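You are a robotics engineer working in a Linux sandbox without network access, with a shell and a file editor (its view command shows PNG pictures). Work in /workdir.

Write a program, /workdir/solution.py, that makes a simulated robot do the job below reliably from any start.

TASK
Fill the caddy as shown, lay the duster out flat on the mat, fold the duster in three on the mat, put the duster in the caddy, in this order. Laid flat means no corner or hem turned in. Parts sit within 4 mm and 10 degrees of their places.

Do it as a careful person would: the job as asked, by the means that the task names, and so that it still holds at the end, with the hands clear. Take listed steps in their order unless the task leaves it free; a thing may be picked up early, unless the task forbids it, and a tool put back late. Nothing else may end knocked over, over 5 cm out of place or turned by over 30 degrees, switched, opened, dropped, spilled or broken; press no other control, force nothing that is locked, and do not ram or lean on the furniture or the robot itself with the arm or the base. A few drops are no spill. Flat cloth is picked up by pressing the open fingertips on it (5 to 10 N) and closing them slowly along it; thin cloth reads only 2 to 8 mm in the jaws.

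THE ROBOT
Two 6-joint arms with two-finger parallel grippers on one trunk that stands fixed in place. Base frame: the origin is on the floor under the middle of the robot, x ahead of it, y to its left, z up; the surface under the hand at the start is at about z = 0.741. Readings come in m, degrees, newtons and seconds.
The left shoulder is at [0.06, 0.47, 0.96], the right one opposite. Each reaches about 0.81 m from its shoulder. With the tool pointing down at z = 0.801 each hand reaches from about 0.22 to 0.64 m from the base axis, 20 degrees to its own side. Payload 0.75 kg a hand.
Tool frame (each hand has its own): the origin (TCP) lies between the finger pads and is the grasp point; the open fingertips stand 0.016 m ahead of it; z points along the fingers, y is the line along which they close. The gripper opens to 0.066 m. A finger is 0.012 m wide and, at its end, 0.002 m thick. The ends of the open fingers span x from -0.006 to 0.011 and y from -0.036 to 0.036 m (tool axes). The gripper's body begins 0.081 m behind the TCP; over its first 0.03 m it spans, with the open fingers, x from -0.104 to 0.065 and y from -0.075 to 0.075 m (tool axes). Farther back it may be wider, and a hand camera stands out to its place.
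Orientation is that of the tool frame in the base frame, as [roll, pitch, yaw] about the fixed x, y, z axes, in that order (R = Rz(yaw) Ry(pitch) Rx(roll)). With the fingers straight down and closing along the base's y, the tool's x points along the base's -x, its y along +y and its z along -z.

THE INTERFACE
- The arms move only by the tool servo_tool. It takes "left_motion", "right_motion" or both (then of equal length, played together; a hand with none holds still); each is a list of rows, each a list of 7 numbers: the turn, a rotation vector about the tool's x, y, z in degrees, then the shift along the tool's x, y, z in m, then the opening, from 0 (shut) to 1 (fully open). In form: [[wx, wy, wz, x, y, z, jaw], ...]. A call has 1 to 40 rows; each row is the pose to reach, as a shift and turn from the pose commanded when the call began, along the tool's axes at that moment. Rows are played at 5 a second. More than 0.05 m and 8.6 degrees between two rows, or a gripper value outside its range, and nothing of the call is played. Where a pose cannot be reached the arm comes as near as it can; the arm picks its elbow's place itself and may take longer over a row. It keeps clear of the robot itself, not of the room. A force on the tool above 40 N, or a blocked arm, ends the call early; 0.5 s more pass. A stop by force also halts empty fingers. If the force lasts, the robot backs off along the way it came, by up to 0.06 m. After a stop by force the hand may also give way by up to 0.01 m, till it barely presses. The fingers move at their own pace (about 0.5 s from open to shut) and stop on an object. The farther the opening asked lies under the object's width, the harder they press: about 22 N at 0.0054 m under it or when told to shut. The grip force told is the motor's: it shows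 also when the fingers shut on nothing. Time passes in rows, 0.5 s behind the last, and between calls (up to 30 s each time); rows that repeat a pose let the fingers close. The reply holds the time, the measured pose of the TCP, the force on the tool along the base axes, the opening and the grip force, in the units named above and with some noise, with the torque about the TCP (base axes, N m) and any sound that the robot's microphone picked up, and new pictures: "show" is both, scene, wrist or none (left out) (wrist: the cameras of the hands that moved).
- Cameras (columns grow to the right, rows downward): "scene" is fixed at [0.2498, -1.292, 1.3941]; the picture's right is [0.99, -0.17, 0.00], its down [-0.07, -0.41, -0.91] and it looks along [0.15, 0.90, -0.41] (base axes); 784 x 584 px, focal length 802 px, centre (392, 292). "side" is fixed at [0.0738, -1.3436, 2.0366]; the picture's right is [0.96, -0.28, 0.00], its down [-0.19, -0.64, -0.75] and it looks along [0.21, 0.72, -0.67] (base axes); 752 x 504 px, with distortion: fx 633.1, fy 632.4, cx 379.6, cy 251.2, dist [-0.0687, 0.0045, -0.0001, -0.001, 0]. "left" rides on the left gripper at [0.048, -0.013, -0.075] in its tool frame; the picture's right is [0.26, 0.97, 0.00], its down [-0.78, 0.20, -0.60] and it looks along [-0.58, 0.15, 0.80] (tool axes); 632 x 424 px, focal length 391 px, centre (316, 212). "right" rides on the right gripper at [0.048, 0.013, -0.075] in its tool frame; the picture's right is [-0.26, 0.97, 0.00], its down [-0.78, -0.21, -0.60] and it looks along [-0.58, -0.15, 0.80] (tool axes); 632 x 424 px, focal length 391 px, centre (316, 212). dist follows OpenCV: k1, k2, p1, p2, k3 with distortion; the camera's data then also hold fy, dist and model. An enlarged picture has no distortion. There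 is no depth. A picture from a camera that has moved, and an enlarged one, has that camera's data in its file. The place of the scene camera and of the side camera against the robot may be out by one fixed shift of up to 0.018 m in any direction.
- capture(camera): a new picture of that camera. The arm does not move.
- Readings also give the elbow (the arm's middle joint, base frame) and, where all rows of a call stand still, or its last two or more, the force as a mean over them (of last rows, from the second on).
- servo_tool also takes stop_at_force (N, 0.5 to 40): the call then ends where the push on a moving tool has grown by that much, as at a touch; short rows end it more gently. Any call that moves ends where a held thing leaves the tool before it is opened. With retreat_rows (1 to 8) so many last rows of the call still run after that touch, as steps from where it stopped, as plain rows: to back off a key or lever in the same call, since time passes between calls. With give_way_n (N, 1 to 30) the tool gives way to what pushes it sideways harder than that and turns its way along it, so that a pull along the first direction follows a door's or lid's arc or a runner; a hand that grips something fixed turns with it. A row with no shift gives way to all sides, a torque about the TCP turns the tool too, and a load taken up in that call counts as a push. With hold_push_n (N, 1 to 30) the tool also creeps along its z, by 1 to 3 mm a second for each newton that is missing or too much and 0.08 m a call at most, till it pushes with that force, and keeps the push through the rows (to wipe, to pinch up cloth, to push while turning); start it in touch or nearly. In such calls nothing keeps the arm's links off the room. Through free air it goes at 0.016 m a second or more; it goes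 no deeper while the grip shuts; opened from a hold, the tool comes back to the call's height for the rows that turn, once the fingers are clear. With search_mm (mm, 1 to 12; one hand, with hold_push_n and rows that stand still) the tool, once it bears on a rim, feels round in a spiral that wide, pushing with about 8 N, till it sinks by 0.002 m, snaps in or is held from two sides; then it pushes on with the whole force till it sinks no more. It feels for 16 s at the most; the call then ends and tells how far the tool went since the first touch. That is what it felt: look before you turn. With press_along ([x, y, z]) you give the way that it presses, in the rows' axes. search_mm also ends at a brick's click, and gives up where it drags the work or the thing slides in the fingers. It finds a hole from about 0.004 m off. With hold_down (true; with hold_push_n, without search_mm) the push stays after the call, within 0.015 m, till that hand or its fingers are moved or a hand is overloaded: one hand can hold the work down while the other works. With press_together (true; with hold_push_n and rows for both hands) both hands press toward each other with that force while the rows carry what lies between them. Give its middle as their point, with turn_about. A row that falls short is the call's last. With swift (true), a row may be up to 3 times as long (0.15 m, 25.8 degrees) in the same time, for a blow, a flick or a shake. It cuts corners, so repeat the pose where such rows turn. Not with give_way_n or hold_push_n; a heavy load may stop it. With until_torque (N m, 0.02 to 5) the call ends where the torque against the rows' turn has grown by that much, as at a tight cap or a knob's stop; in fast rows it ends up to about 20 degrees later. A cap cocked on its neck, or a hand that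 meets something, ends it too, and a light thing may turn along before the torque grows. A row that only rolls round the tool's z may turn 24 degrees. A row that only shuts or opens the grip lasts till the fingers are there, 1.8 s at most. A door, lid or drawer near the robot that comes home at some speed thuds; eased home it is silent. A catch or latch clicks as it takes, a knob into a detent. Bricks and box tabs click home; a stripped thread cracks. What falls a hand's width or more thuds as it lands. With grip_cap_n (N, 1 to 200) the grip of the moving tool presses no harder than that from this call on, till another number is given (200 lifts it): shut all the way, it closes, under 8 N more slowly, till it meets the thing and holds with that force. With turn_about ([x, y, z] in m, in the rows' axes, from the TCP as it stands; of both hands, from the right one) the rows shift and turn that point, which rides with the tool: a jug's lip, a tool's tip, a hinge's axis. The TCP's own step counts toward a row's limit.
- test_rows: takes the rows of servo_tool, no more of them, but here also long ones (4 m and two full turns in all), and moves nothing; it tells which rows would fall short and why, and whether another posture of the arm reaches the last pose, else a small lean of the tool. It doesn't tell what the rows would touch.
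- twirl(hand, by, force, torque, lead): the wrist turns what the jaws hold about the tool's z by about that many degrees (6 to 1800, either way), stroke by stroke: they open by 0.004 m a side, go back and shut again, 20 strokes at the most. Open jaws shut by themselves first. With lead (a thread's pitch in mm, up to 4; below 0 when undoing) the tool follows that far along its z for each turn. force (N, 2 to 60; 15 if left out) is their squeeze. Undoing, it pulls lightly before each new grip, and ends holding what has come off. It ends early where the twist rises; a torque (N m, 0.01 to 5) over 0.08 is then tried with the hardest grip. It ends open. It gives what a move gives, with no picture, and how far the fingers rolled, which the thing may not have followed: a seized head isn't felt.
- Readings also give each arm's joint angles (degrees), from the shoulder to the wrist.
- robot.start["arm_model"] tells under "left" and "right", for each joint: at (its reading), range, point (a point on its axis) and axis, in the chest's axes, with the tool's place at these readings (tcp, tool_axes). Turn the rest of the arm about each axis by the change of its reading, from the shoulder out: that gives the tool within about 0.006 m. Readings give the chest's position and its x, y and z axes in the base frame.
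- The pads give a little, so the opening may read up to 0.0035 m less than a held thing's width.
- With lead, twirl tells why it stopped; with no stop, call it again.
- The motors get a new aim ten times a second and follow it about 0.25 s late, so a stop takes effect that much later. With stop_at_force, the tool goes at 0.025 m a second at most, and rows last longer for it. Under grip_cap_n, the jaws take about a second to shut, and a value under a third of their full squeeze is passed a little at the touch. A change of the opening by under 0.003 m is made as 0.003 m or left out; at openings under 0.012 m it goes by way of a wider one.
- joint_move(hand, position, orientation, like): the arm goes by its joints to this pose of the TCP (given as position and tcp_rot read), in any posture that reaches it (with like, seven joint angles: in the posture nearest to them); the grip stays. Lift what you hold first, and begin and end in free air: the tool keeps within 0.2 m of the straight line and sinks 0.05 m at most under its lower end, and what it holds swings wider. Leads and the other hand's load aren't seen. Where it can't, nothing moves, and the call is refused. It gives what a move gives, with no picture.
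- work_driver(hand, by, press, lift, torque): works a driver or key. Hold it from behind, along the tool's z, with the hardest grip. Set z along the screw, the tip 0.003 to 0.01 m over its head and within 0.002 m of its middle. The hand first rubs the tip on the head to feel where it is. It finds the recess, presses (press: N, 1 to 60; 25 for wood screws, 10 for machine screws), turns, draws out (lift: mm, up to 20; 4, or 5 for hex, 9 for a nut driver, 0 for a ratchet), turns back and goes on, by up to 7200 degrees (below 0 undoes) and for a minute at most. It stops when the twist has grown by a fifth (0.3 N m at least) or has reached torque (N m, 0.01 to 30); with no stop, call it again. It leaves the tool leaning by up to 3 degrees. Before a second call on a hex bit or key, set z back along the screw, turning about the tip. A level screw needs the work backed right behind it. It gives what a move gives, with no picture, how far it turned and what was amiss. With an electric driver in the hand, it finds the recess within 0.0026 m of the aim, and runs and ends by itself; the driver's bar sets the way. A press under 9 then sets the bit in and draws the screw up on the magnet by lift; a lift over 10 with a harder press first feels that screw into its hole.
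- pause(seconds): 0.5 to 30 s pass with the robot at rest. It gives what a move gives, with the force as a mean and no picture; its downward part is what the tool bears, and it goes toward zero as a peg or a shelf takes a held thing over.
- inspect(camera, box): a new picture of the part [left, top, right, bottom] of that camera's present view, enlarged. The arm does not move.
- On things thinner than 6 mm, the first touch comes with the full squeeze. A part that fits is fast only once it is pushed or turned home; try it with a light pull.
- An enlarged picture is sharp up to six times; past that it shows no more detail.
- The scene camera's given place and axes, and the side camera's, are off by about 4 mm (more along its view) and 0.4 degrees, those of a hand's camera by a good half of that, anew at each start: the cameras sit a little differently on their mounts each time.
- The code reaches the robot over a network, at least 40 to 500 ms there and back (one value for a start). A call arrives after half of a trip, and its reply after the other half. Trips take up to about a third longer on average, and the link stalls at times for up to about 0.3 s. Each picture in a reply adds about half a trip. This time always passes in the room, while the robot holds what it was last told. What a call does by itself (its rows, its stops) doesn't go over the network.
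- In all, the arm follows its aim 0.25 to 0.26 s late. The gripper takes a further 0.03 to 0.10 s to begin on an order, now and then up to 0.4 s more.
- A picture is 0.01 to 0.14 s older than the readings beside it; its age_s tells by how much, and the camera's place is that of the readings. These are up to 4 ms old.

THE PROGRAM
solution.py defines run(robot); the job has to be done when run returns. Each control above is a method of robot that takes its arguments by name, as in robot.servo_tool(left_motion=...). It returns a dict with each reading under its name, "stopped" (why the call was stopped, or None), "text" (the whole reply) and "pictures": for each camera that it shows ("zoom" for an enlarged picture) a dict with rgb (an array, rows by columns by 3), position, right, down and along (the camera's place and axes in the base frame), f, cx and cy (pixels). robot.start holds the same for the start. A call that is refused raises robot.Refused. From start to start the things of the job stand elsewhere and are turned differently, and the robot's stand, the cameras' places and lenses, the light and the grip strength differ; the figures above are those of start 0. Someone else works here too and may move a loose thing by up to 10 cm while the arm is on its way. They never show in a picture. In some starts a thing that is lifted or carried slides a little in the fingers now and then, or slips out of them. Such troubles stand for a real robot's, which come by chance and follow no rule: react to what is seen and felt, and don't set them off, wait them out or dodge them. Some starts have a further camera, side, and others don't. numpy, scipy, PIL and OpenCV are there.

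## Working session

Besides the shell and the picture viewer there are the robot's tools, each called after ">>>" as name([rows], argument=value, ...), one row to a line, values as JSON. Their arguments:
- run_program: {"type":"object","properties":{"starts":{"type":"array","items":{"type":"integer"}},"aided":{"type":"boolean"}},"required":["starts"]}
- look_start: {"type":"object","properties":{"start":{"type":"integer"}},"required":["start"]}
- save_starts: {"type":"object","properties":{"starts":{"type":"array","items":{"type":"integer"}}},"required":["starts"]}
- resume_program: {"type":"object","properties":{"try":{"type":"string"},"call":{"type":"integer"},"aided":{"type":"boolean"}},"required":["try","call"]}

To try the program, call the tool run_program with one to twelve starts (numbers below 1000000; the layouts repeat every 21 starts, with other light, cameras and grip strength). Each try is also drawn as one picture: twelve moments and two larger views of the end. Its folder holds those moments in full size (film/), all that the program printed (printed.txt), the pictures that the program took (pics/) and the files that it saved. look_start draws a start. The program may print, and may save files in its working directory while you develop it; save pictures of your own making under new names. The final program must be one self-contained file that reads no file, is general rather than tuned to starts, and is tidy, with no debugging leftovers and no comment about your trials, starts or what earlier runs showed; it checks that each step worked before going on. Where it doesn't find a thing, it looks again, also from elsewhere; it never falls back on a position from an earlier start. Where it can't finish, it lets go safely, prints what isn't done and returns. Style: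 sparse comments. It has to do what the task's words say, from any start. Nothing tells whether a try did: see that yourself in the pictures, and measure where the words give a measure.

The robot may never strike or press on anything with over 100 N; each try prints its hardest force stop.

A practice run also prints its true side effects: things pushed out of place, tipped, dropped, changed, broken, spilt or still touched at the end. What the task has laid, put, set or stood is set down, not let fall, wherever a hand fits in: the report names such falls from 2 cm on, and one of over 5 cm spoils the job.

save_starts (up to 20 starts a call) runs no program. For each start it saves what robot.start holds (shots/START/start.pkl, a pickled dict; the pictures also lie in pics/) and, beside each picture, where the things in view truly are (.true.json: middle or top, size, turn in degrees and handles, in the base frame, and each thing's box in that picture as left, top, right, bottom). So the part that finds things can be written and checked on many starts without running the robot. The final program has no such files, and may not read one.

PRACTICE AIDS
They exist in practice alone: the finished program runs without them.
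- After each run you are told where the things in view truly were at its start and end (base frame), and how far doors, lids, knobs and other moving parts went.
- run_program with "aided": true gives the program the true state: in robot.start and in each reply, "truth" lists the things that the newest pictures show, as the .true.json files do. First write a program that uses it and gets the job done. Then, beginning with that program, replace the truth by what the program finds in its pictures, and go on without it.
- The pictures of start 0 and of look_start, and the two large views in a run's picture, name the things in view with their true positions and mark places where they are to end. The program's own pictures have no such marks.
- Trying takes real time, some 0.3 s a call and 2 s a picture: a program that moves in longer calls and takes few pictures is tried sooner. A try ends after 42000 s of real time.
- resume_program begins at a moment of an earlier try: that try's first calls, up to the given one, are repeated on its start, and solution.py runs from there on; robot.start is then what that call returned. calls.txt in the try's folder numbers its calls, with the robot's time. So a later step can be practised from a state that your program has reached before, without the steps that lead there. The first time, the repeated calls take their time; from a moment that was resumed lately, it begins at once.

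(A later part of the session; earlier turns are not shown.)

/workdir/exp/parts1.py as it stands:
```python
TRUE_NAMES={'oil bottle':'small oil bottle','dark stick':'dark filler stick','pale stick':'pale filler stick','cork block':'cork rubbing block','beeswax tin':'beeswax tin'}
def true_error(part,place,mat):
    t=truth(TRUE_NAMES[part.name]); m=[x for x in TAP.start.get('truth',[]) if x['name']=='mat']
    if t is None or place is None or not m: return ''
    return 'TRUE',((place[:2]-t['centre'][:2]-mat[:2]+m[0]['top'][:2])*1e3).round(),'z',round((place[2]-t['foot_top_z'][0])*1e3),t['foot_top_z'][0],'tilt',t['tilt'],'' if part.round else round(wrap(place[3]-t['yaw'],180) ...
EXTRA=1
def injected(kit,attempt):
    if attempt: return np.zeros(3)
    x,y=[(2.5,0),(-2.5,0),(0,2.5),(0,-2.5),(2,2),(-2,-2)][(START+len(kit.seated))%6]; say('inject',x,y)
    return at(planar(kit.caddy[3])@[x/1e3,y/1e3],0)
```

```bash
cd /workdir && wc -l src/*.py exp/*.py && cat build.sh && cat src/a_core.py
```

```text
   404 src/a_core.py
   246 src/b_bench.py
   219 src/c_sight.py
   426 src/d_parts.py
   282 src/e_cloth.py
    70 exp/base0.py
    84 exp/cloth0.py
    92 exp/cloth1.py
    24 exp/ds.py
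    20 exp/e1.py
    79 exp/e10.py
    23 exp/e11.py
    23 exp/e12.py
    30 exp/e13.py
    18 exp/e2.py
    29 exp/e3.py
    15 exp/e4.py
    28 exp/e5.py
    42 exp/e6.py
    46 exp/e7.py
    58 exp/e8.py
    88 exp/e9.py
    40 exp/fit1.py
    47 exp/fit2.py
    54 exp/fit3.py
    69 exp/fit_finger.py
    54 exp/harness.py
    48 exp/kin.py
    20 exp/mkdata.py
    81 exp/mock.py
     8 exp/ortho.py
    10 exp/parts1.py
    11 exp/pics.py
    23 exp/replay.py
    26 exp/rv.py
    26 exp/stiff.py
    26 exp/t_hand.py
    15 exp/t_lag.py
    11 exp/t_mat.py
    15 exp/t_sv.py
    19 exp/t_tin.py
    21 exp/t_told.py
    28 exp/t_told2.py
    23 exp/tools.py
    16 exp/top.py
    12 exp/tries.py
  3049 total
cat src/a_core.py src/b_bench.py src/c_sight.py src/d_parts.py src/e_cloth.py exp/harness.py exp/parts1.py $1 > solution.py
"""Fill the care kit caddy, then spread, fold and stow the duster."""
from functools import lru_cache
from itertools import product

import cv2
import numpy as np
from scipy import ndimage
from scipy.optimize import least_squares
from scipy.spatial import cKDTree
from scipy.spatial.transform import Rotation

BENCH = 0.740
MAT_TOP = BENCH + 0.003
BENCH_RGB = np.array([180.0, 170.0, 150.0])
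MAT_RGB = np.array([80.0, 105.0, 85.0])
MAT_HALF = np.array([0.1847, 0.2497])
OPENING = 0.066
TIP = np.array([0.0035, 0.0, 0.016])
WRIST = 0.200
EASY_REACH = 0.562
FULL_REACH = 0.588
UP = np.array([0.0, 0.0, 1.0])
JOINTS = [0, 1, 3, 4, 5, 6]
# How far each joint gives per N m.
GIVE = np.radians([0.17, 0.17, 0.09, 0.43, 0.27, 0.54])


class Failed(Exception):
    """A step could not be done."""


def unit(v):
    v = np.asarray(v, float)
    return v / (np.linalg.norm(v, axis=-1, keepdims=True) + 1e-12)


def norm(v):
    return float(np.linalg.norm(v))


def turn(vector):
    return cv2.Rodrigues(np.asarray(vector, float))[0]


def turn_of(matrix):
    return Rotation.from_matrix(matrix).as_rotvec()


def heading(degrees):
    return np.array([np.cos(np.radians(degrees)), np.sin(np.radians(degrees))])


def bearing(v):
    return float(np.degrees(np.arctan2(v[1], v[0])))


def wrap(degrees, period=360.0):
    return (degrees + period / 2) % period - period / 2


def at(xy, z):
    return np.array([xy[0], xy[1], z], float)


def planar(degrees):
    c, s = heading(degrees)
    return np.array([[c, -s], [s, c]])


def tool(facing, lean=0.0, toward=None):
    """Fingers down, closing across `facing`, along which the camera looks; they lean that way, or `toward`."""
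    toward = facing if toward is None else toward
    return Rotation.from_euler("ZYZ", [toward, -lean, facing - toward], degrees=True).as_matrix() @ np.diag([-1.0, 1.0, -1.0])


class Arm:
    """One arm: its readings, what it was told, and the corrections that give its true pose."""

    def __init__(self, name, start):
        model = start["arm_model"][name]
        chest = np.array(start["chest position"])
        self.name = name
        self.side = 1.0 if name == "left" else -1.0
        self.zero = np.radians(model["at"])[JOINTS]
        self.limits = np.radians(model["range"])[JOINTS]
        self.points = np.array(model["point"])[JOINTS] + chest
        self.axes = unit(np.array(model["axis"])[JOINTS])
        self.home = np.array(model["tcp"]) + chest, Rotation.from_matrix(np.array(model["tool_axes"]).T).as_matrix()
        self.shoulder = self.points[1]
        self.offset = np.zeros(6)
        self.mount = np.zeros(6)
        self.read(start)
        self.jaw = 1.0
        # Per joint: the error of `told` and the friction against its usual size, with their covariance.
        self.play = np.tile([0.0, 1.0], (6, 1))
        self.doubt = np.tile(np.diag([0.0, 0.3 ** 2]), (6, 1, 1))
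        self.resync()
        picture = start["pictures"][name]
        p, R = self.reading
        self.eye = R.T @ (picture["position"] - p), R.T @ axes_of(picture)

    def chain(self, q):
        R, t = np.eye(3), np.zeros(3)
        axes, points = [], []
        for axis, point, angle in zip(self.axes, self.points, q - self.zero):
            axes.append(R @ axis)
            points.append(R @ point + t)
            step = turn(axis * angle)
            t = t + R @ (point - step @ point)
            R = R @ step
        return R @ self.home[0] + t, R @ self.home[1], np.array(axes), np.array(points)

    def forward(self, q):
        return self.chain(q)[:2]

    def jacobian(self, q):
        p, _, axes, points = self.chain(q)
        return np.vstack([np.cross(axes, p - points).T, axes.T])

    def inverse(self, p, R, q):
        q = np.array(q, float)
        for _ in range(40):
            p1, R1, axes, points = self.chain(q)
            error = np.r_[p - p1, turn_of(R @ R1.T)]
            if np.abs(error).max() < 2e-6:
                break
            J = np.vstack([np.cross(axes, p1 - points).T, axes.T])
            step = np.linalg.solve(J.T @ J + 1e-6 * np.eye(6), J.T @ error)
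            q += step * min(1.0, 0.4 / np.abs(step).max())
            q[2] = max(q[2], np.radians(18))
        return q

    def read(self, reply):
        get = lambda key: np.array(reply[f"{self.name}_{key}"], float)
        self.reading = get("position"), Rotation.from_euler("xyz", get("tcp_rot"), degrees=True).as_matrix()
        self.q = self.inverse(*self.reading, np.radians(get("joint angles"))[JOINTS])
        self.gap = float(get("finger_gap"))
        self.squeeze = float(get("gripper_force"))
        self.force = np.array(reply.get(f"{self.name}_mean force", get("wrist_force")), float)

    def resync(self):
        """Take the present pose as the commanded one, as the robot does after a stop."""
        self.told = self.reading
        self.aim_q = self.q.copy()
        self.slip = np.zeros(6)
        self.play[:, 0] = 0
        self.doubt[:, 0, :] = self.doubt[:, :, 0] = 0
        self.doubt[:, 0, 0] = np.radians(0.6) ** 2

    def drag(self, q):
        """The usual sag and friction of the joints, as angles."""
        p, R = self.forward(q)
        lever = max(norm((p - 0.12 * R[:, 2] - self.shoulder)[:2]), 0.3) - 0.35
        return np.radians([0, -4.2 * lever, 0, 0, 0, 0]), np.radians([0.14, 0.75 + 2.2 * lever, 0.45, 0.25, 0.35, 0.15])

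    def learn(self):
        """Update the friction model from where a move through free air has ended."""
        sag, friction = self.drag(self.q)
        lag = self.inverse(*self.told, self.q) - self.q - sag
        for j in np.flatnonzero(np.abs(self.slip) > 0.99):
            h = np.array([1.0, self.slip[j] * friction[j]])
            P = self.doubt[j] + np.diag([np.radians(0.12) ** 2, 0.03 ** 2])
            gain = P @ h / (h @ P @ h + np.radians(0.2) ** 2)
            self.play[j] += gain * np.clip(lag[j] - h @ self.play[j], -0.025, 0.025)
            self.doubt[j] = P - np.outer(gain, h @ P)
        self.play[:, 1] = np.clip(self.play[:, 1], 0.3, 2.2)

    @property
    def pose(self):
        return self.forward(self.q + self.offset)

    @property
    def aim(self):
        return self.forward(self.aim_q + self.offset)

    def facing(self, xy):
        return bearing(np.asarray(xy)[:2] - self.shoulder[:2])

    def stretch(self, p, R):
        return norm(p - WRIST * R[:, 2] - self.shoulder)

    def lean_for(self, tips, facing, toward=None, least=0.0, most=38.0):
        """The smallest lean with which the fingertips reach all these points with ease, or just."""
        for lean in np.arange(least, most + 0.1, 1.0):
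            R = tool(facing, lean, toward)
            stretch = max(self.stretch(tip - R @ TIP, R) for tip in tips)
            if stretch <= EASY_REACH + (FULL_REACH - EASY_REACH) * min(lean / 38, 1) ** 2:
                return float(lean)
        return None

    def path(self, *stops, speed=0.18, spin=33.0, rows=None, rest=0):
        """Rows (place, axes, jaw) from the present aim through the stops; None keeps a value."""
        p0, R0 = self.aim
        jaw0, out = self.jaw, []
        for stop in stops:
            p, R, jaw = (tuple(stop) + (None, None))[:3]
            p = p0 if p is None else np.asarray(p, float)
            R = R0 if R is None else R
            jaw = jaw0 if jaw is None else jaw
            swing = self.swing(p0, R0, p, R)
            n = rows or int(np.ceil(max(1, 5 * norm(p - p0) / speed, 5 * swing[0] / spin)))
            for t in np.arange(1, n + 1) / n:
                out.append((p0 + (p - p0) * t, swing[1](t), jaw0 + (jaw - jaw0) * t))
            p0, R0, jaw0 = p, R, jaw
        return out + out[-1:] * rest

    def swing(self, p0, R0, p1, R1):
        """Angle and course of a turn that keeps the wrist's roll off its end stops."""
        f0, f1 = (bearing([R[1, 1], -R[0, 1]]) for R in (R0, R1))
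        a0, a1 = self.facing(p0), self.facing(p1)
        yaw = np.radians(wrap(f1 - a1) - wrap(f0 - a0) + wrap(a1 - a0))
        rest = turn_of(R0.T @ turn(-yaw * UP) @ R1)
        return np.degrees(np.hypot(yaw, norm(rest))), lambda t: turn(t * yaw * UP) @ R0 @ turn(t * rest)

    def commands(self, path, push=None):
        """Commanded poses for a path of true poses, with sag and friction made up for."""
        aim, slip, out = self.aim_q, self.slip, []
        for p, R, jaw in path:
            q = self.inverse(p, R, aim + self.offset) - self.offset
            if norm(self.forward(q + self.offset)[0] - p) > 0.004 or np.abs(q - aim).max() > 1.0:
                raise Failed(f"the {self.name} hand cannot reach {p.round(2)}")
            sag, friction = self.drag(q)
            slip = np.clip(slip + 3.0 * (q - aim) / friction, -1, 1)
            aim, told = q, q + sag + self.play[:, 0] + slip * friction * self.play[:, 1]
            if push:
                told = told + GIVE * (self.jacobian(q)[:3].T @ (-push * UP))
            told[2] = max(told[2], np.radians(16))
            out.append((self.forward(told), jaw, aim, slip))
        return out


def room(one, other):
    """The space left between two hands at these poses."""
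    balls = np.array([[0.0, 0.0, -0.01], [-0.02, 0.0, -0.11], [0.0, 0.0, -0.19]])
    radii = np.array([0.03, 0.082, 0.06])
    a, b = (pose[0] + balls @ pose[1].T for pose in (one, other))
    return float((np.linalg.norm(a[:, None] - b, axis=-1) - radii[:, None] - radii).min())


def axes_of(picture):
    return np.array([picture["right"], picture["down"], picture["along"]], float).T


def rough_gain(rgb):
    """Gains that give the pale parts of a picture the bench's share of red."""
    pixels = cv2.blur(np.asarray(rgb, np.float32), (5, 5))[::3, ::3].reshape(-1, 3)
    pale = pixels[(pixels.min(1) > 0.6 * np.percentile(pixels[:, 1], 90)) & (pixels.max(1) < 1.45 * pixels.min(1))]
    red = np.median(pale[:, 0] / pale[:, 1]) if len(pale) > 300 else BENCH_RGB[0] / BENCH_RGB[1]
    return np.array([BENCH_RGB[0] / BENCH_RGB[1] / red, 1.0, 1.0])


class View:
    """A picture with the corrected place of its camera."""

    def __init__(self, picture, gain, arm=None, shift=None):
        self.gain = np.float32(gain)
        self.rgb = np.asarray(picture["rgb"], np.float32) * self.gain
        self.f = np.array([picture["f"], picture.get("fy", picture["f"])], float)
        self.centre = np.array([picture["cx"], picture["cy"]], float) - 0.5
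        if picture.get("dist") is not None:
            K = np.array([[self.f[0], 0, self.centre[0]], [0, self.f[1], self.centre[1]], [0, 0, 1]])
            self.rgb = cv2.undistort(self.rgb, K, np.array(picture["dist"], float))
        self.given = np.array(picture["position"], float), axes_of(picture)
        self.c, self.C = self.given
        self.arm = arm.name if arm else None
        if arm:
            self.q, self.gap = arm.q.copy(), arm.gap
            self.read = arm.forward(self.q)
            self.correct(arm, arm.offset, arm.mount)
        elif shift is not None:
            self.move(shift)

    def correct(self, arm, offset, mount):
        p, R = self.tool = arm.forward(self.q + offset)
        swing = R @ self.read[1].T
        self.C = swing @ self.given[1] @ turn(mount[:3])
        self.c = p + swing @ (self.given[0] - self.read[0] + self.given[1] @ mount[3:])

    def move(self, shift):
        self.C, self.c = self.given[1] @ turn(shift[:3]), self.given[0] + shift[3:]

    def project(self, points):
        local = (np.asarray(points, float) - self.c) @ self.C
        return local[..., :2] / np.maximum(local[..., 2:], 1e-4) * self.f + self.centre

    def rays(self, pixels):
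        flat = (np.asarray(pixels, float) - self.centre) / self.f
        return np.concatenate([flat, np.ones(flat.shape[:-1] + (1,))], -1) @ self.C.T

    def onto(self, pixels, z):
        rays = self.rays(pixels)
        return self.c + rays * ((z - self.c[2]) / np.minimum(rays[..., 2:], -1e-3))

    def inside(self, pixels, margin=0):
        h, w = self.rgb.shape[:2]
        u, v = pixels[..., 0], pixels[..., 1]
        return (u >= margin) & (u <= w - 1 - margin) & (v >= margin) & (v <= h - 1 - margin)

    def sample(self, image, points, outside=0):
        """The image's values at a grid of points in the room."""
        uv = np.clip(self.project(points), -1e4, 1e4).astype(np.float32)
        return cv2.remap(image, uv[..., 0], uv[..., 1], cv2.INTER_LINEAR, borderValue=outside)


class Rig:
    """The robot, moved and seen in true coordinates."""

    def __init__(self, robot):
        self.robot = robot
        self.left, self.right = self.arms = [Arm(name, robot.start) for name in ("left", "right")]
        self.fixed = {name: np.zeros(6) for name in ("scene", "side") if name in robot.start["pictures"]}
        self.gain = {name: rough_gain(picture["rgb"]) for name, picture in robot.start["pictures"].items()}
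        self.stopped = None

    def take(self, reply):
        for arm in self.arms:
            arm.read(reply)
        self.stopped = reply["stopped"]
        self.text = reply["text"]
        return reply

    def view(self, name, picture):
        if name in self.fixed:
            return View(picture, self.gain[name], shift=self.fixed[name])
        return View(picture, self.gain[name], getattr(self, name))

    def look(self, name, box=None):
        if box is None:
            return self.view(name, self.robot.capture(camera=name)["pictures"][name])
        return self.view(name, self.robot.inspect(camera=name, box=[int(v) for v in box])["pictures"]["zoom"])

    def play(self, paths, push=None, touch=False, **options):
        """Play {arm: rows}; returns False if the robot stopped early."""
        n = max(len(path) for path in paths.values())
        paths = {arm: path + path[-1:] * (n - len(path)) for arm, path in paths.items()}
        free = push is None and not touch and not options
        push = push or {}
        rooms = [room(*poses) for poses in zip(*(paths.get(arm, [arm.aim] * n) for arm in self.arms))]
        if min(rooms) < min(0, room(self.left.aim, self.right.aim) - 0.005):
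            raise Failed("the hands would meet")
        for _ in range(3):
            if self.send(self.subdivide({arm: arm.commands(path, push.get(arm)) for arm, path in paths.items()}), **options):
                for arm in paths if free else ():
                    arm.learn()
                return True
            # With a straight elbow, friction alone can read as an overload: go on more slowly.
            if not (free and "limit" in self.stopped and any(arm.q[2] < np.radians(60) for arm in paths)):
                break
            done = np.argmin(sum(np.array([norm(row[0] - arm.pose[0]) + 0.1 * norm(row[1] - arm.pose[1]) for row in path])
                                 for arm, path in paths.items()))
            paths = {arm: arm.path(*path[done:], rows=2) for arm, path in paths.items()}
        return False

    def send(self, plans, **options):
        for first in range(0, len(next(iter(plans.values()))), 40):
            motions = {}
            for arm, plan in plans.items():
                p0, R0 = arm.told
                motions[arm.name + "_motion"] = [
                    np.r_[np.degrees(turn_of(R0.T @ R)), R0.T @ (p - p0), np.clip(jaw, 0, 1)].tolist()
                    for (p, R), jaw, _, _ in plan[first:first + 40]]
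            self.take(self.robot.servo_tool(**motions, **options))
            for arm, plan in plans.items():
                arm.told, arm.jaw, arm.aim_q, arm.slip = plan[first:first + 40][-1]
                if self.stopped:
                    arm.resync()
            if self.stopped:
                return False
        return True

    @staticmethod
    def subdivide(plans):
        """Split the rows that are too long for the robot."""
        out = {arm: [] for arm in plans}
        last = {arm: arm.told for arm in plans}
        for step in zip(*plans.values()):
            moves = [(row[0][0] - last[arm][0], turn_of(last[arm][1].T @ row[0][1])) for arm, row in zip(plans, step)]
            n = int(np.ceil(max(max(norm(d) / 0.048, np.degrees(norm(w)) / 8.3, 1) for d, w in moves)))
            for arm, row, (d, w) in zip(plans, step, moves):
                p, R = last[arm]
                out[arm] += [((p + d * k / n, R @ turn(w * k / n)),) + row[1:] for k in range(1, n + 1)]
                last[arm] = row[0]
        return out

    def move(self, arm, *stops, speed=0.18, spin=33.0, rows=None, rest=0, **options):
        return self.play({arm: arm.path(*stops, speed=speed, spin=spin, rows=rows, rest=rest)}, **options)

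    def settle(self, *arms, within=0.0015, tries=3):
        """Nudge the joints till the tools are where they were aimed."""
        for _ in range(tries):
            plans = {}
            for arm in arms:
                if norm(arm.pose[0] - arm.aim[0]) > within:
                    error, told = arm.aim_q - arm.q, arm.inverse(*arm.told, arm.q)
                    slip = np.where(np.abs(error) > np.radians(0.12), np.sign(error), arm.slip)
                    told = told + error + 0.8 * (slip - arm.slip) * arm.drag(arm.q)[1] * arm.play[:, 1]
                    told[2] = max(told[2], np.radians(16))
                    plans[arm] = [(arm.forward(told), arm.jaw, arm.aim_q, slip)]
            if not plans or not self.send(self.subdivide(plans)):
                return
            for arm in plans:
                arm.learn()
```

```bash
cd /workdir && cat src/d_parts.py
```

```text
PAD = np.array([0.0035, 0.0, 0.006])
GRIP = 0.030
SOCKET_DEPTH = 0.016
LIKELY = 0.22


class Mishap(Failed):
    """A step went wrong, and is worth another try."""


def park(arm):
    return at([0.27, 0.36 * arm.side], 0.96), tool(0), 1.0


def go(rig, arm, *stops, **options):
    """Move one hand, and the other out of its way."""
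    other = rig.arms[arm is rig.left]
    path = arm.path(*stops, **options)
    if min(room(row, other.aim) for row in path) < 0.05:
        rig.move(other, park(other))
    rig.play({arm: path})


def viewpoint(arm, centre, half, z, beside):
    """The pose from which a hand sees a whole patch past its fingers, as near and as steeply as can be."""
    centre = np.asarray(centre, float)[:2]
    points = grid((0, 0), (1, 1), 0.5, 0).reshape(-1, 3) * at(half, 0) + at(centre, z)
    lens, margins = arm.lens
    home = bearing(arm.shoulder[:2] - centre)
    options = []
    for way, back, height in product((home, 180 + wrap(home - 180) / 2, 180), np.arange(0.05, 0.4, 0.05), np.arange(0.26, 0.5, 0.05)):
        eye = at(centre + back * heading(way), z + height)
        tilt = np.degrees(np.arctan2(back, height))
        for facing, lean in product(way + 180 - arm.side * np.arange(-10, 31, 10), tilt - np.arange(15, 46, 6)):
            p, R = eye_pose(arm, eye, facing, lean)
            if 0.25 < arm.stretch(p, R) < 0.555 and p[0] > 0.2 and beside(p):
                local = (points - eye) @ R @ arm.eye[1] @ turn(arm.mount[:3])
                pixels = local[:, :2] / local[:, 2:] * lens.f + lens.centre
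                margin = (values(margins, pixels) - np.abs(pixels - pixels.clip(0, margins.shape[::-1])).sum(1)).min()
                options.append((min(margin, 10) - 0.15 * tilt - 10 * height, (p, R, 1.0)))
    if not options:
        raise Mishap(f"the {arm.name} hand cannot look there")
    say('view', arm.name, round(max(o[0] for o in options), 1))  #D
    return max(options, key=lambda option: option[0])[1]


def gaze(rig, patches, z=MAT_TOP):
    """Look at {arm: (centre, half)}; two hands keep to their sides, and one with nothing to see stands back."""
    middle = np.mean([centre[1] for centre, _ in patches.values()])
    poses = {arm: park(arm) for arm in rig.arms}
    for arm, patch in patches.items():
        poses[arm] = viewpoint(arm, *patch, z, lambda p: len(patches) == 1 or (p[1] - middle) * arm.side > 0.14)
    paths = {arm: arm.path(pose, speed=0.22, rest=1) for arm, pose in poses.items()}
    for arm, other in (rig.arms, rig.arms[::-1]):
        if len(paths) == 2 and min(room(row, other.aim) for row in paths[arm]) < 0.02:
            rig.play({other: paths.pop(other)})
    rig.play(paths)
    return [Sight(rig.look(arm.name)) for arm in patches]


class Hold:
    """How a hand holds an upright part: the lean of the tool, and the part's foot and yaw from it."""

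    def __init__(self, arm, part, lean, twist):
        self.arm, self.part, self.lean, self.twist = arm, part, lean, twist
        self.width = 2 * part.half[0 if twist % 180 else 1]
        self.offset = tool(0, lean) @ PAD - GRIP * UP

    def pose(self, foot, facing, tilt=(0, 0)):
        """The tool's pose; the part's top may lean by `tilt` degrees along and across the facing."""
        axes = turn(np.radians(facing) * UP) @ turn(np.radians([-tilt[1], tilt[0], 0]))
        return np.asarray(foot)[:3] - axes @ self.offset, axes @ tool(0, self.lean)

    def frame(self):
        p, R = self.arm.pose
        return p, R @ tool(0, self.lean).T

    def place(self):
        p, axes = self.frame()
        return np.r_[p + axes @ self.offset, bearing(axes[:, 0]) + self.twist]

    def measure(self, place):
        origin, axes = self.frame()
        self.offset[[0, 2]] = (axes.T @ (place[:3] - origin))[[0, 2]]

    def jaw(self, spare):
        return min(1.0, (self.width + 2 * spare) / OPENING)

    @property
    def firm(self):
        return abs(self.arm.gap - self.width) < 0.005

    def check(self):
        if not self.firm:
            raise Mishap(f"the {self.part.name} is not in the hand")


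class Probe:
    """Feels a held part into its socket: the elbow rests, the shoulder only sinks, and the light joints steer."""

    def __init__(self, rig, hold, socket, facing):
        self.rig, self.hold, self.arm, self.socket, self.facing = rig, hold, hold.arm, socket, facing
        self.axes = turn(np.radians(facing) * UP)
        radius = hold.part.half[0]
        self.bank = -np.degrees(np.arcsin(0.055 + 0.0018 / radius))
        self.entry = min(radius / 2, 0.007)
        rig.move(self.arm, *(hold.pose(socket + self.axes @ [0, self.entry + y, z], facing, (0, self.bank))
                             for y, z in ((0.009, 0.032), (0.004, 0.015))), speed=0.05, spin=25)
        hold.check()
        self.told = self.arm.inverse(*self.arm.told, self.arm.q)
        sag, friction = self.arm.drag(self.arm.q)
        self.friction = friction * self.arm.play[:, 1]
        self.bias = sag + self.arm.play[:, 0]
        self.usual = self.lag = self.bias[1] + self.friction[1]
        self.log = []  #D

    @property
    def foot(self):
        return self.axes.T @ (self.hold.place()[:3] - self.socket)

    def joints(self, foot, bank):
        """The joints that put the foot there with the elbow as it is; the part may pitch a little."""
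        arm, foot = self.arm, self.socket + self.axes @ foot
        p, R = self.hold.pose(foot, self.facing, (0, bank))
        q, free, weight = arm.q.copy(), [0, 1, 3, 4, 5], np.repeat([1.0, 0.02], 3)
        for _ in range(4):
            p1, R1, axes, points = arm.chain(q + arm.offset)
            tip = p1 + R1 @ R.T @ (foot - p)
            J = np.vstack([np.cross(axes, tip - points).T, axes.T])[:, free]
            q[free] += np.linalg.lstsq(weight[:, None] * J, weight * np.r_[foot - tip, turn_of(R @ R1.T)], rcond=None)[0]
        return q

    def step(self, spots, lead, share=0.5, bank=None):
        """Steer the foot through the spots with the shoulder `lead` degrees ahead; returns the share of that by which it sank."""
        arm, bank = self.arm, self.bank if bank is None else bank
        height, drop = self.foot[2], np.radians(lead) * norm((self.socket - arm.shoulder)[:2])
        aim, slip, rows = arm.aim_q, arm.slip, []
        for t, spot in zip(np.arange(1, len(spots) + 1) / len(spots), spots):
            q = self.joints(at(spot, height - t * share * drop), self.bank + t * (bank - self.bank))
            slip = np.clip(slip + 3.0 * (q - aim) / self.friction, -1, 1)
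            slip[1:3] = 1, arm.slip[2]
            aim, told = q, q + self.bias + slip * self.friction
            told[1:3] = max(self.told[1], q[1] + self.lag + np.radians(lead) * (1 - share)), self.told[2]
            self.told = told
            rows.append((arm.forward(told), arm.jaw, q, slip))
        if not self.rig.send(self.rig.subdivide({arm: rows})):
            raise Mishap(f"the {self.hold.part.name} was stopped on its way in")
        self.hold.check()
        self.bank = bank
        arm.aim_q = np.r_[aim[0], arm.q[1:3], aim[3:]]
        self.log.append('%s%.0f(%.1f,%.1f,%.1f|%.0f)' % ('dsf'[(len(spots) > 3) + 2 * (share == 1)], -bank, *self.foot * 1e3, arm.force[2]))  #D
        return (height - self.foot[2]) / drop

    def touch(self):
        """Lower the part till its low edge is in the socket or on the rim; returns the height of the rim."""
        blocked = 0
        for _ in range(14):
            high = self.foot[2] > 0.007
            sank = self.step([(0, self.entry)], *((0.5, 1.0) if high else (0.35,)))
            if high:
                self.lag = np.clip(self.told[1] - self.arm.q[1], self.usual - 0.009, self.usual + 0.009)
                self.bias += (self.arm.aim_q - self.arm.q) * (self.foot[2] > 0.004)
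            blocked = blocked + 1 if sank < 0.4 else 0
            if blocked > 2 * high or self.foot[2] < -0.0025:
                break
        return max(self.foot[2], -0.002)

    def engage(self, rim):
        """Slide the low edge against the socket's far wall, which centres the part; returns whether it then sank."""
        spot = np.array([0, self.entry])
        for x in (0, 0.002, -0.002, 0.004, -0.004):
            back, end = np.array([x, self.entry]), np.array([x, -0.003])
            self.step(np.vstack([np.linspace(spot, back, 5)[1:] if x else [back], np.linspace(back, end, 6)[1:]]), 0.35, 0.0)
            spot = end
            for _ in range(3):
                sank = self.step([end], 0.4)
                if sank < 0.3:
                    break
                if self.foot[2] < rim - 0.003:
                    return True
        return False

    def sink(self, rim):
        """Stand the part upright and press it down, wiggling where it sticks; returns how deep it got."""
        spot, wiggles = self.foot[:2] + [0, 0.0005], [0.0015, 0.0025]
        for _ in range(12):
            upright = self.bank == 0
            if self.step([spot] * (2 - upright), 0.6, bank=min(self.bank + 5.5, 0)) < 0.3 and upright:
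                if rim - self.foot[2] > 0.0125 or not wiggles:
                    break
                radius = wiggles.pop(0)
                self.step([spot + radius * heading(a) for a in range(90, 451, 45)] + [spot], 0.5, 0.0)
            if rim - self.foot[2] > SOCKET_DEPTH + 0.001:
                break
        return rim - self.foot[2]

    def seat(self):
        rim = self.touch()
        depth = self.sink(rim) if self.engage(rim) else 0.0
        self.rig.look('right'); say('TRY', self.hold.part.name[:6], self.hold.lean, 'IN' if depth > 0.0115 else 'OUT', round(depth * 1e3, 1), ' '.join(self.log), true_error(self.hold.part, self.hold.place(), np.zeros(3))[4:])  #D
        return depth > 0.0115


class Kit:
    """Brings the parts to their sockets: the left hand stands each on the mat, the right takes it from there."""

    def __init__(self, rig, mat, seen):
        self.rig, self.mat = rig, mat
        self.relay = np.array([max(mat[0] - MAT_HALF[0] + 0.04, 0.33), 0.0])
        self.places, self.seated, self.caddy, self.hold = {}, [], None, None
        for arm in rig.arms:
            clear = np.uint8(Sight(seen[arm][0]).free)
            arm.lens = seen[arm][0], cv2.distanceTransform(clear, cv2.DIST_L2, 3) - cv2.distanceTransform(1 - clear, cv2.DIST_L2, 3)
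        sights = [Sight(view) for view in seen[rig.left]]
        for part in PARTS:
            self.note(part, sights, mat[:2] + [-0.04, 0.25], (0.22, 0.36))
        self.note_caddy([Sight(view) for view in seen[rig.right]], mat[:2] + [0, -0.37], (0.12, 0.15))

    def floor(self, xy):
        return MAT_TOP if (np.abs((xy[:2] - self.mat[:2]) @ planar(self.mat[2])) < MAT_HALF).all() else BENCH

    def note(self, part, sights, centre, half):
        fit, place = part.find(sights, centre, half, self.floor(centre))
        if fit > LIKELY:
            place[2] = self.floor(place)
            fit, self.places[part] = refine(part.scorer(sights), place, [(0.002, 0.0003, 0 if part.round else 1.5, 0.5)])
        else:
            self.places.pop(part, None)
        say('note', part.name, round(fit, 2), self.places.get(part), true_error(part, self.places.get(part), self.mat))  #D
        return part in self.places

    def note_caddy(self, sights, centre, half):
        fit, place = find_caddy(sights, centre, half)
        say('caddy', round(fit, 2), place, self.caddy)  #D
        if fit > 0.45:
            self.caddy = place
        return fit > 0.45

    def socket(self, part):
        return placed(at(part.socket, 0), self.caddy)

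    def seek(self, part):
        left, right = self.rig.arms
        for arm, dx, dy in ((left, -0.10, 0.38), (left, -0.08, 0.15), (right, -0.08, -0.08), (left, 0.04, 0.3)):
            centre = self.mat[:2] + [dx, dy]
            if self.note(part, gaze(self.rig, {arm: (centre, (0.12, 0.14))}), centre, (0.17, 0.2)):
                return
        raise Failed(f"the {part.name} was not found")

    def clearance(self, hold, place, facing):
        """The space between the opened fingers and the other parts."""
        spaces = [0.02]
        for other, spot in self.places.items():
            if other is not hold.part:
                along, across = np.abs((spot - place)[:2] @ planar(facing))
                rise = max(other.height - GRIP + 0.011, 0)
                span = hold.jaw(0.007) * OPENING / 2 + 0.003 + 0.42 * rise
                spaces.append(np.hypot(max(along - 0.008 - 0.22 * rise, 0), max(across - span, 0)) - other.half.max())
        return min(spaces)

    def plan(self, arm, part, goal, goal_facing):
        """The best hold and facing with which to take the part to the goal."""
        place, options = self.places[part], []
        radial = arm.facing(place)
        if part.round:
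            ways = [(radial + swing, 0) for swing in range(-90, 91, 15)]
        else:
            ways = [(place[3] - twist, twist) for twist in ((0, 90, 180, 270) if arm is self.rig.left else (90, 270))]
        for facing, twist in ways:
            reach = lambda foot: [foot[:3] + (GRIP + rise) * UP for rise in (-0.03, 0.07)]
            leans = [arm.lean_for(reach(place), facing), arm.lean_for(reach(goal), goal_facing)]
            if None not in leans:
                hold = Hold(arm, part, max(leans), twist)
                cost = abs(wrap(facing - radial)) / 90 + hold.lean / 20 - 150 * min(self.clearance(hold, place, facing), 0.012)
                options.append((cost, hold, facing))
        return min(options, key=lambda option: option[0])[1:] if options else None

    def take(self, arm, part, goal, goal_facing):
        rig, above = self.rig, part.height - GRIP + 0.022
        plan = self.plan(arm, part, goal, goal_facing)
        if plan is None:
            raise Failed(f"the {part.name} is out of reach")
        hold, facing = plan
        place = self.places[part]
        back = 0.025 + 0.0018 * hold.lean
        go(rig, arm, hold.pose(at(place[:2] - back * heading(facing), place[2] + 0.085), facing) + (1.0,), rest=1)
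        for close in (False, True, True, True):
            if not self.note(part, [Sight(rig.look(arm.name))], place[:2], (0.03, 0.03)):
                raise Mishap(f"the {part.name} is not where it was")
            moved, place = norm((self.places[part] - place)[:2]), self.places[part]
            if not part.round:
                facing += wrap(place[3] - hold.twist - facing, 180)
            if close and moved < 0.004:
                break
            rig.move(arm, hold.pose(place[:3] + above * UP, facing) + (1.0,), speed=0.1)
            rig.settle(arm, within=0.002, tries=1)
        p, R = hold.pose(place, facing)
        rig.move(arm, (p + above * UP, R, hold.jaw(0.007)), (p, R), speed=0.07)
        rig.settle(arm, within=0.0012)
        show(arm, 'grasp')  #D
        rig.play({arm: arm.path((None, None, hold.jaw(0.001)), (None, None, 0.0), rows=2)}, touch=True)
        show(arm, 'shut')  #D
        hold.check()
        self.hold = hold
        del self.places[part]
        hold.measure(place)
        if arm is rig.right:
            fit, place = refine(part.scorer([Sight(rig.look(arm.name))]), hold.place(), [(0.004, 0.0004, 0, 1)])
            say('offset', hold.lean, round(facing), hold.offset * 1e3, 'fit', round(fit, 2), ((place - hold.place())[:2] @ planar(facing) * 1e3).round(1), true_error(part, place, self.mat))  #D
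            if fit > 0.25:
                hold.measure(place)
        return hold, facing

    def carry(self, hold, *stops, speed=0.15):
        arm = hold.arm
        go(self.rig, arm, *(hold.pose(foot, facing) for foot, facing in stops), speed=speed)
        show(arm, 'carried')  #D
        hold.check()

    def let_go(self, hold, rise=0.075):
        arm, self.hold = hold.arm, None
        self.rig.play({arm: arm.path((None, None, hold.jaw(0.006)), rows=1, rest=2)}, touch=True)
        self.rig.move(arm, (arm.aim[0] + 0.02 * UP,), speed=0.05)
        self.rig.move(arm, (arm.aim[0] + (rise - 0.02) * UP,))

    def set_down(self, hold, facing, end, height):
        """Carry the part at this height to where either hand can take it, and stand it on the mat."""
        arm, goal = hold.arm, at(self.relay, MAT_TOP)
        self.carry(hold, (at(hold.place(), height), facing), speed=0.1)
        self.carry(hold, (at(goal, height), end), (goal + 0.008 * UP, end))
        self.rig.play({arm: arm.path(hold.pose(goal, end), speed=0.03)}, push={arm: 4})
        show(arm, 'down')  #D
        hold.check()
        self.places[hold.part] = np.r_[hold.place()[:2], MAT_TOP, end + hold.twist]
        self.let_go(hold)

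    def hand_over(self, part):
        arm, goal = self.rig.left, at(self.relay, MAT_TOP)
        hold, facing = self.take(arm, part, goal, arm.facing(goal))
        way = np.linspace(hold.place()[:2], goal[:2], 30)
        near = [other.height for other, spot in self.places.items() if np.linalg.norm(way - spot[:2], axis=1).min() < 0.075]
        # The block is left with its length across the right hand's way.
        end = arm.facing(goal) + (not part.round) * wrap(self.rig.right.facing(goal) + 90 - hold.twist - arm.facing(goal), 180)
        self.set_down(hold, facing, end, BENCH + 0.015 + max(near + [0.012]))

    def seat_of(self, part):
        return np.r_[self.socket(part) - SOCKET_DEPTH * UP, self.caddy[3] + 90]

    def caddy_sight(self, hold):
        sight = Sight(self.rig.look("right"))
        sight.hide(placed(hold.part.solid, hold.place()))
        return sight

    def beside(self, hold, rise=0.022):
        """The place next to the socket from which the held part does not hide it."""
        return placed(at(hold.part.socket + [-0.008 - 0.0007 * hold.lean, 0.022 + hold.part.half[0]], rise), self.caddy), self.caddy[3]

    def aim_at_socket(self, hold):
        """Fit the caddy anew from close by; if it seems to have moved, look for it from higher up first."""
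        for least in (0.45, 0.25):
            sight = self.caddy_sight(hold)
            for part in self.seated:
                sight.hide(placed(np.maximum(part.solid, [-1, -1, SOCKET_DEPTH]), self.seat_of(part)))
            fit, place = refine(caddy_scorer([sight]), self.caddy, [(0.008, 0.001, 1.5, 0.5), (0.001, 0.0002, 0.4, 0.1)])
            say('local caddy', round(fit, 2), ((place - self.caddy) * [1e3, 1e3, 1e3, 1]).round(1), true_error(hold.part, hold.place(), self.mat))  #D
            if fit > least:
                self.caddy = place
                return
            self.carry(hold, self.beside(hold, 0.13))
            fit, place = find_caddy([self.caddy_sight(hold)], self.caddy[:2], (0.1, 0.1))
            say('wide caddy', round(fit, 2), ((place - self.caddy) * [1e3, 1e3, 1e3, 1]).round(1))  #D
            if fit > 0.4:
                self.caddy = place
            self.carry(hold, self.beside(hold, 0.13), self.beside(hold))
        raise Mishap("the caddy is not where it was")

    def insert(self, part):
        rig, arm = self.rig, self.rig.right
        hold, facing = self.take(arm, part, self.socket(part), self.caddy[3])
        beside, end = self.beside(hold)
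        self.carry(hold, (at(hold.place(), beside[2]), facing), speed=0.1)
        for attempt in range(2 + EXTRA):
            beside, end = self.beside(hold)
            self.carry(hold, (beside + 0.02 * at(heading(end + 90), 0), end), (beside, end))
            self.aim_at_socket(hold)
            if Probe(rig, hold, self.socket(part) + injected(self, attempt), self.caddy[3]).seat() and attempt >= EXTRA:
                break
            self.carry(hold, (at(hold.place(), CADDY_TOP + 0.028), end), speed=0.06)
        else:
            raise Mishap(f"the {part.name} did not go in")
        self.let_go(hold)
        self.seated.append(part)
        rig.move(arm, (arm.aim[0] - 0.025 * at(heading(end), 0),))
        fit, place = refine(part.scorer([Sight(rig.look("right"))], SOCKET_DEPTH), self.seat_of(part), [(0.012, 0.001, 0, 1), (0.001, 0.0003, 0, 1)])
        say('after', round(fit, 2), ((place - self.seat_of(part)) * 1e3).round(1)[:2], true_error(part, self.seat_of(part), self.mat))  #D

    def recover(self):
        """Set down what is still held, and raise the open hands."""
        hold = self.hold
        if hold and hold.firm:
            facing = hold.place()[3] - hold.twist
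            self.set_down(hold, facing, hold.arm.facing(self.relay), max(CADDY_TOP + 0.028, hold.place()[2]))
        self.hold = None
        for arm in self.rig.arms:
            self.rig.move(arm, (None, None, max(arm.jaw, min(1.0, (arm.gap + 0.012) / OPENING))), rest=2)
            self.rig.move(arm, (at(arm.aim[0], max(arm.aim[0][2], 0.88)),))

    def fill(self):
        for part in PARTS:
            for attempt in range(5):
                try:
                    if attempt:
                        self.recover()
                    if part not in self.places:
                        self.seek(part)
                    if norm(self.places[part][:2] - self.rig.right.shoulder[:2]) > 0.62:
                        self.hand_over(part)
                    self.insert(part)
                    break
                except Mishap as mishap:
                    print(mishap)
                    say('MISHAP', mishap)  #D
            else:
                raise Failed(f"the {part.name} is not in the caddy")
```

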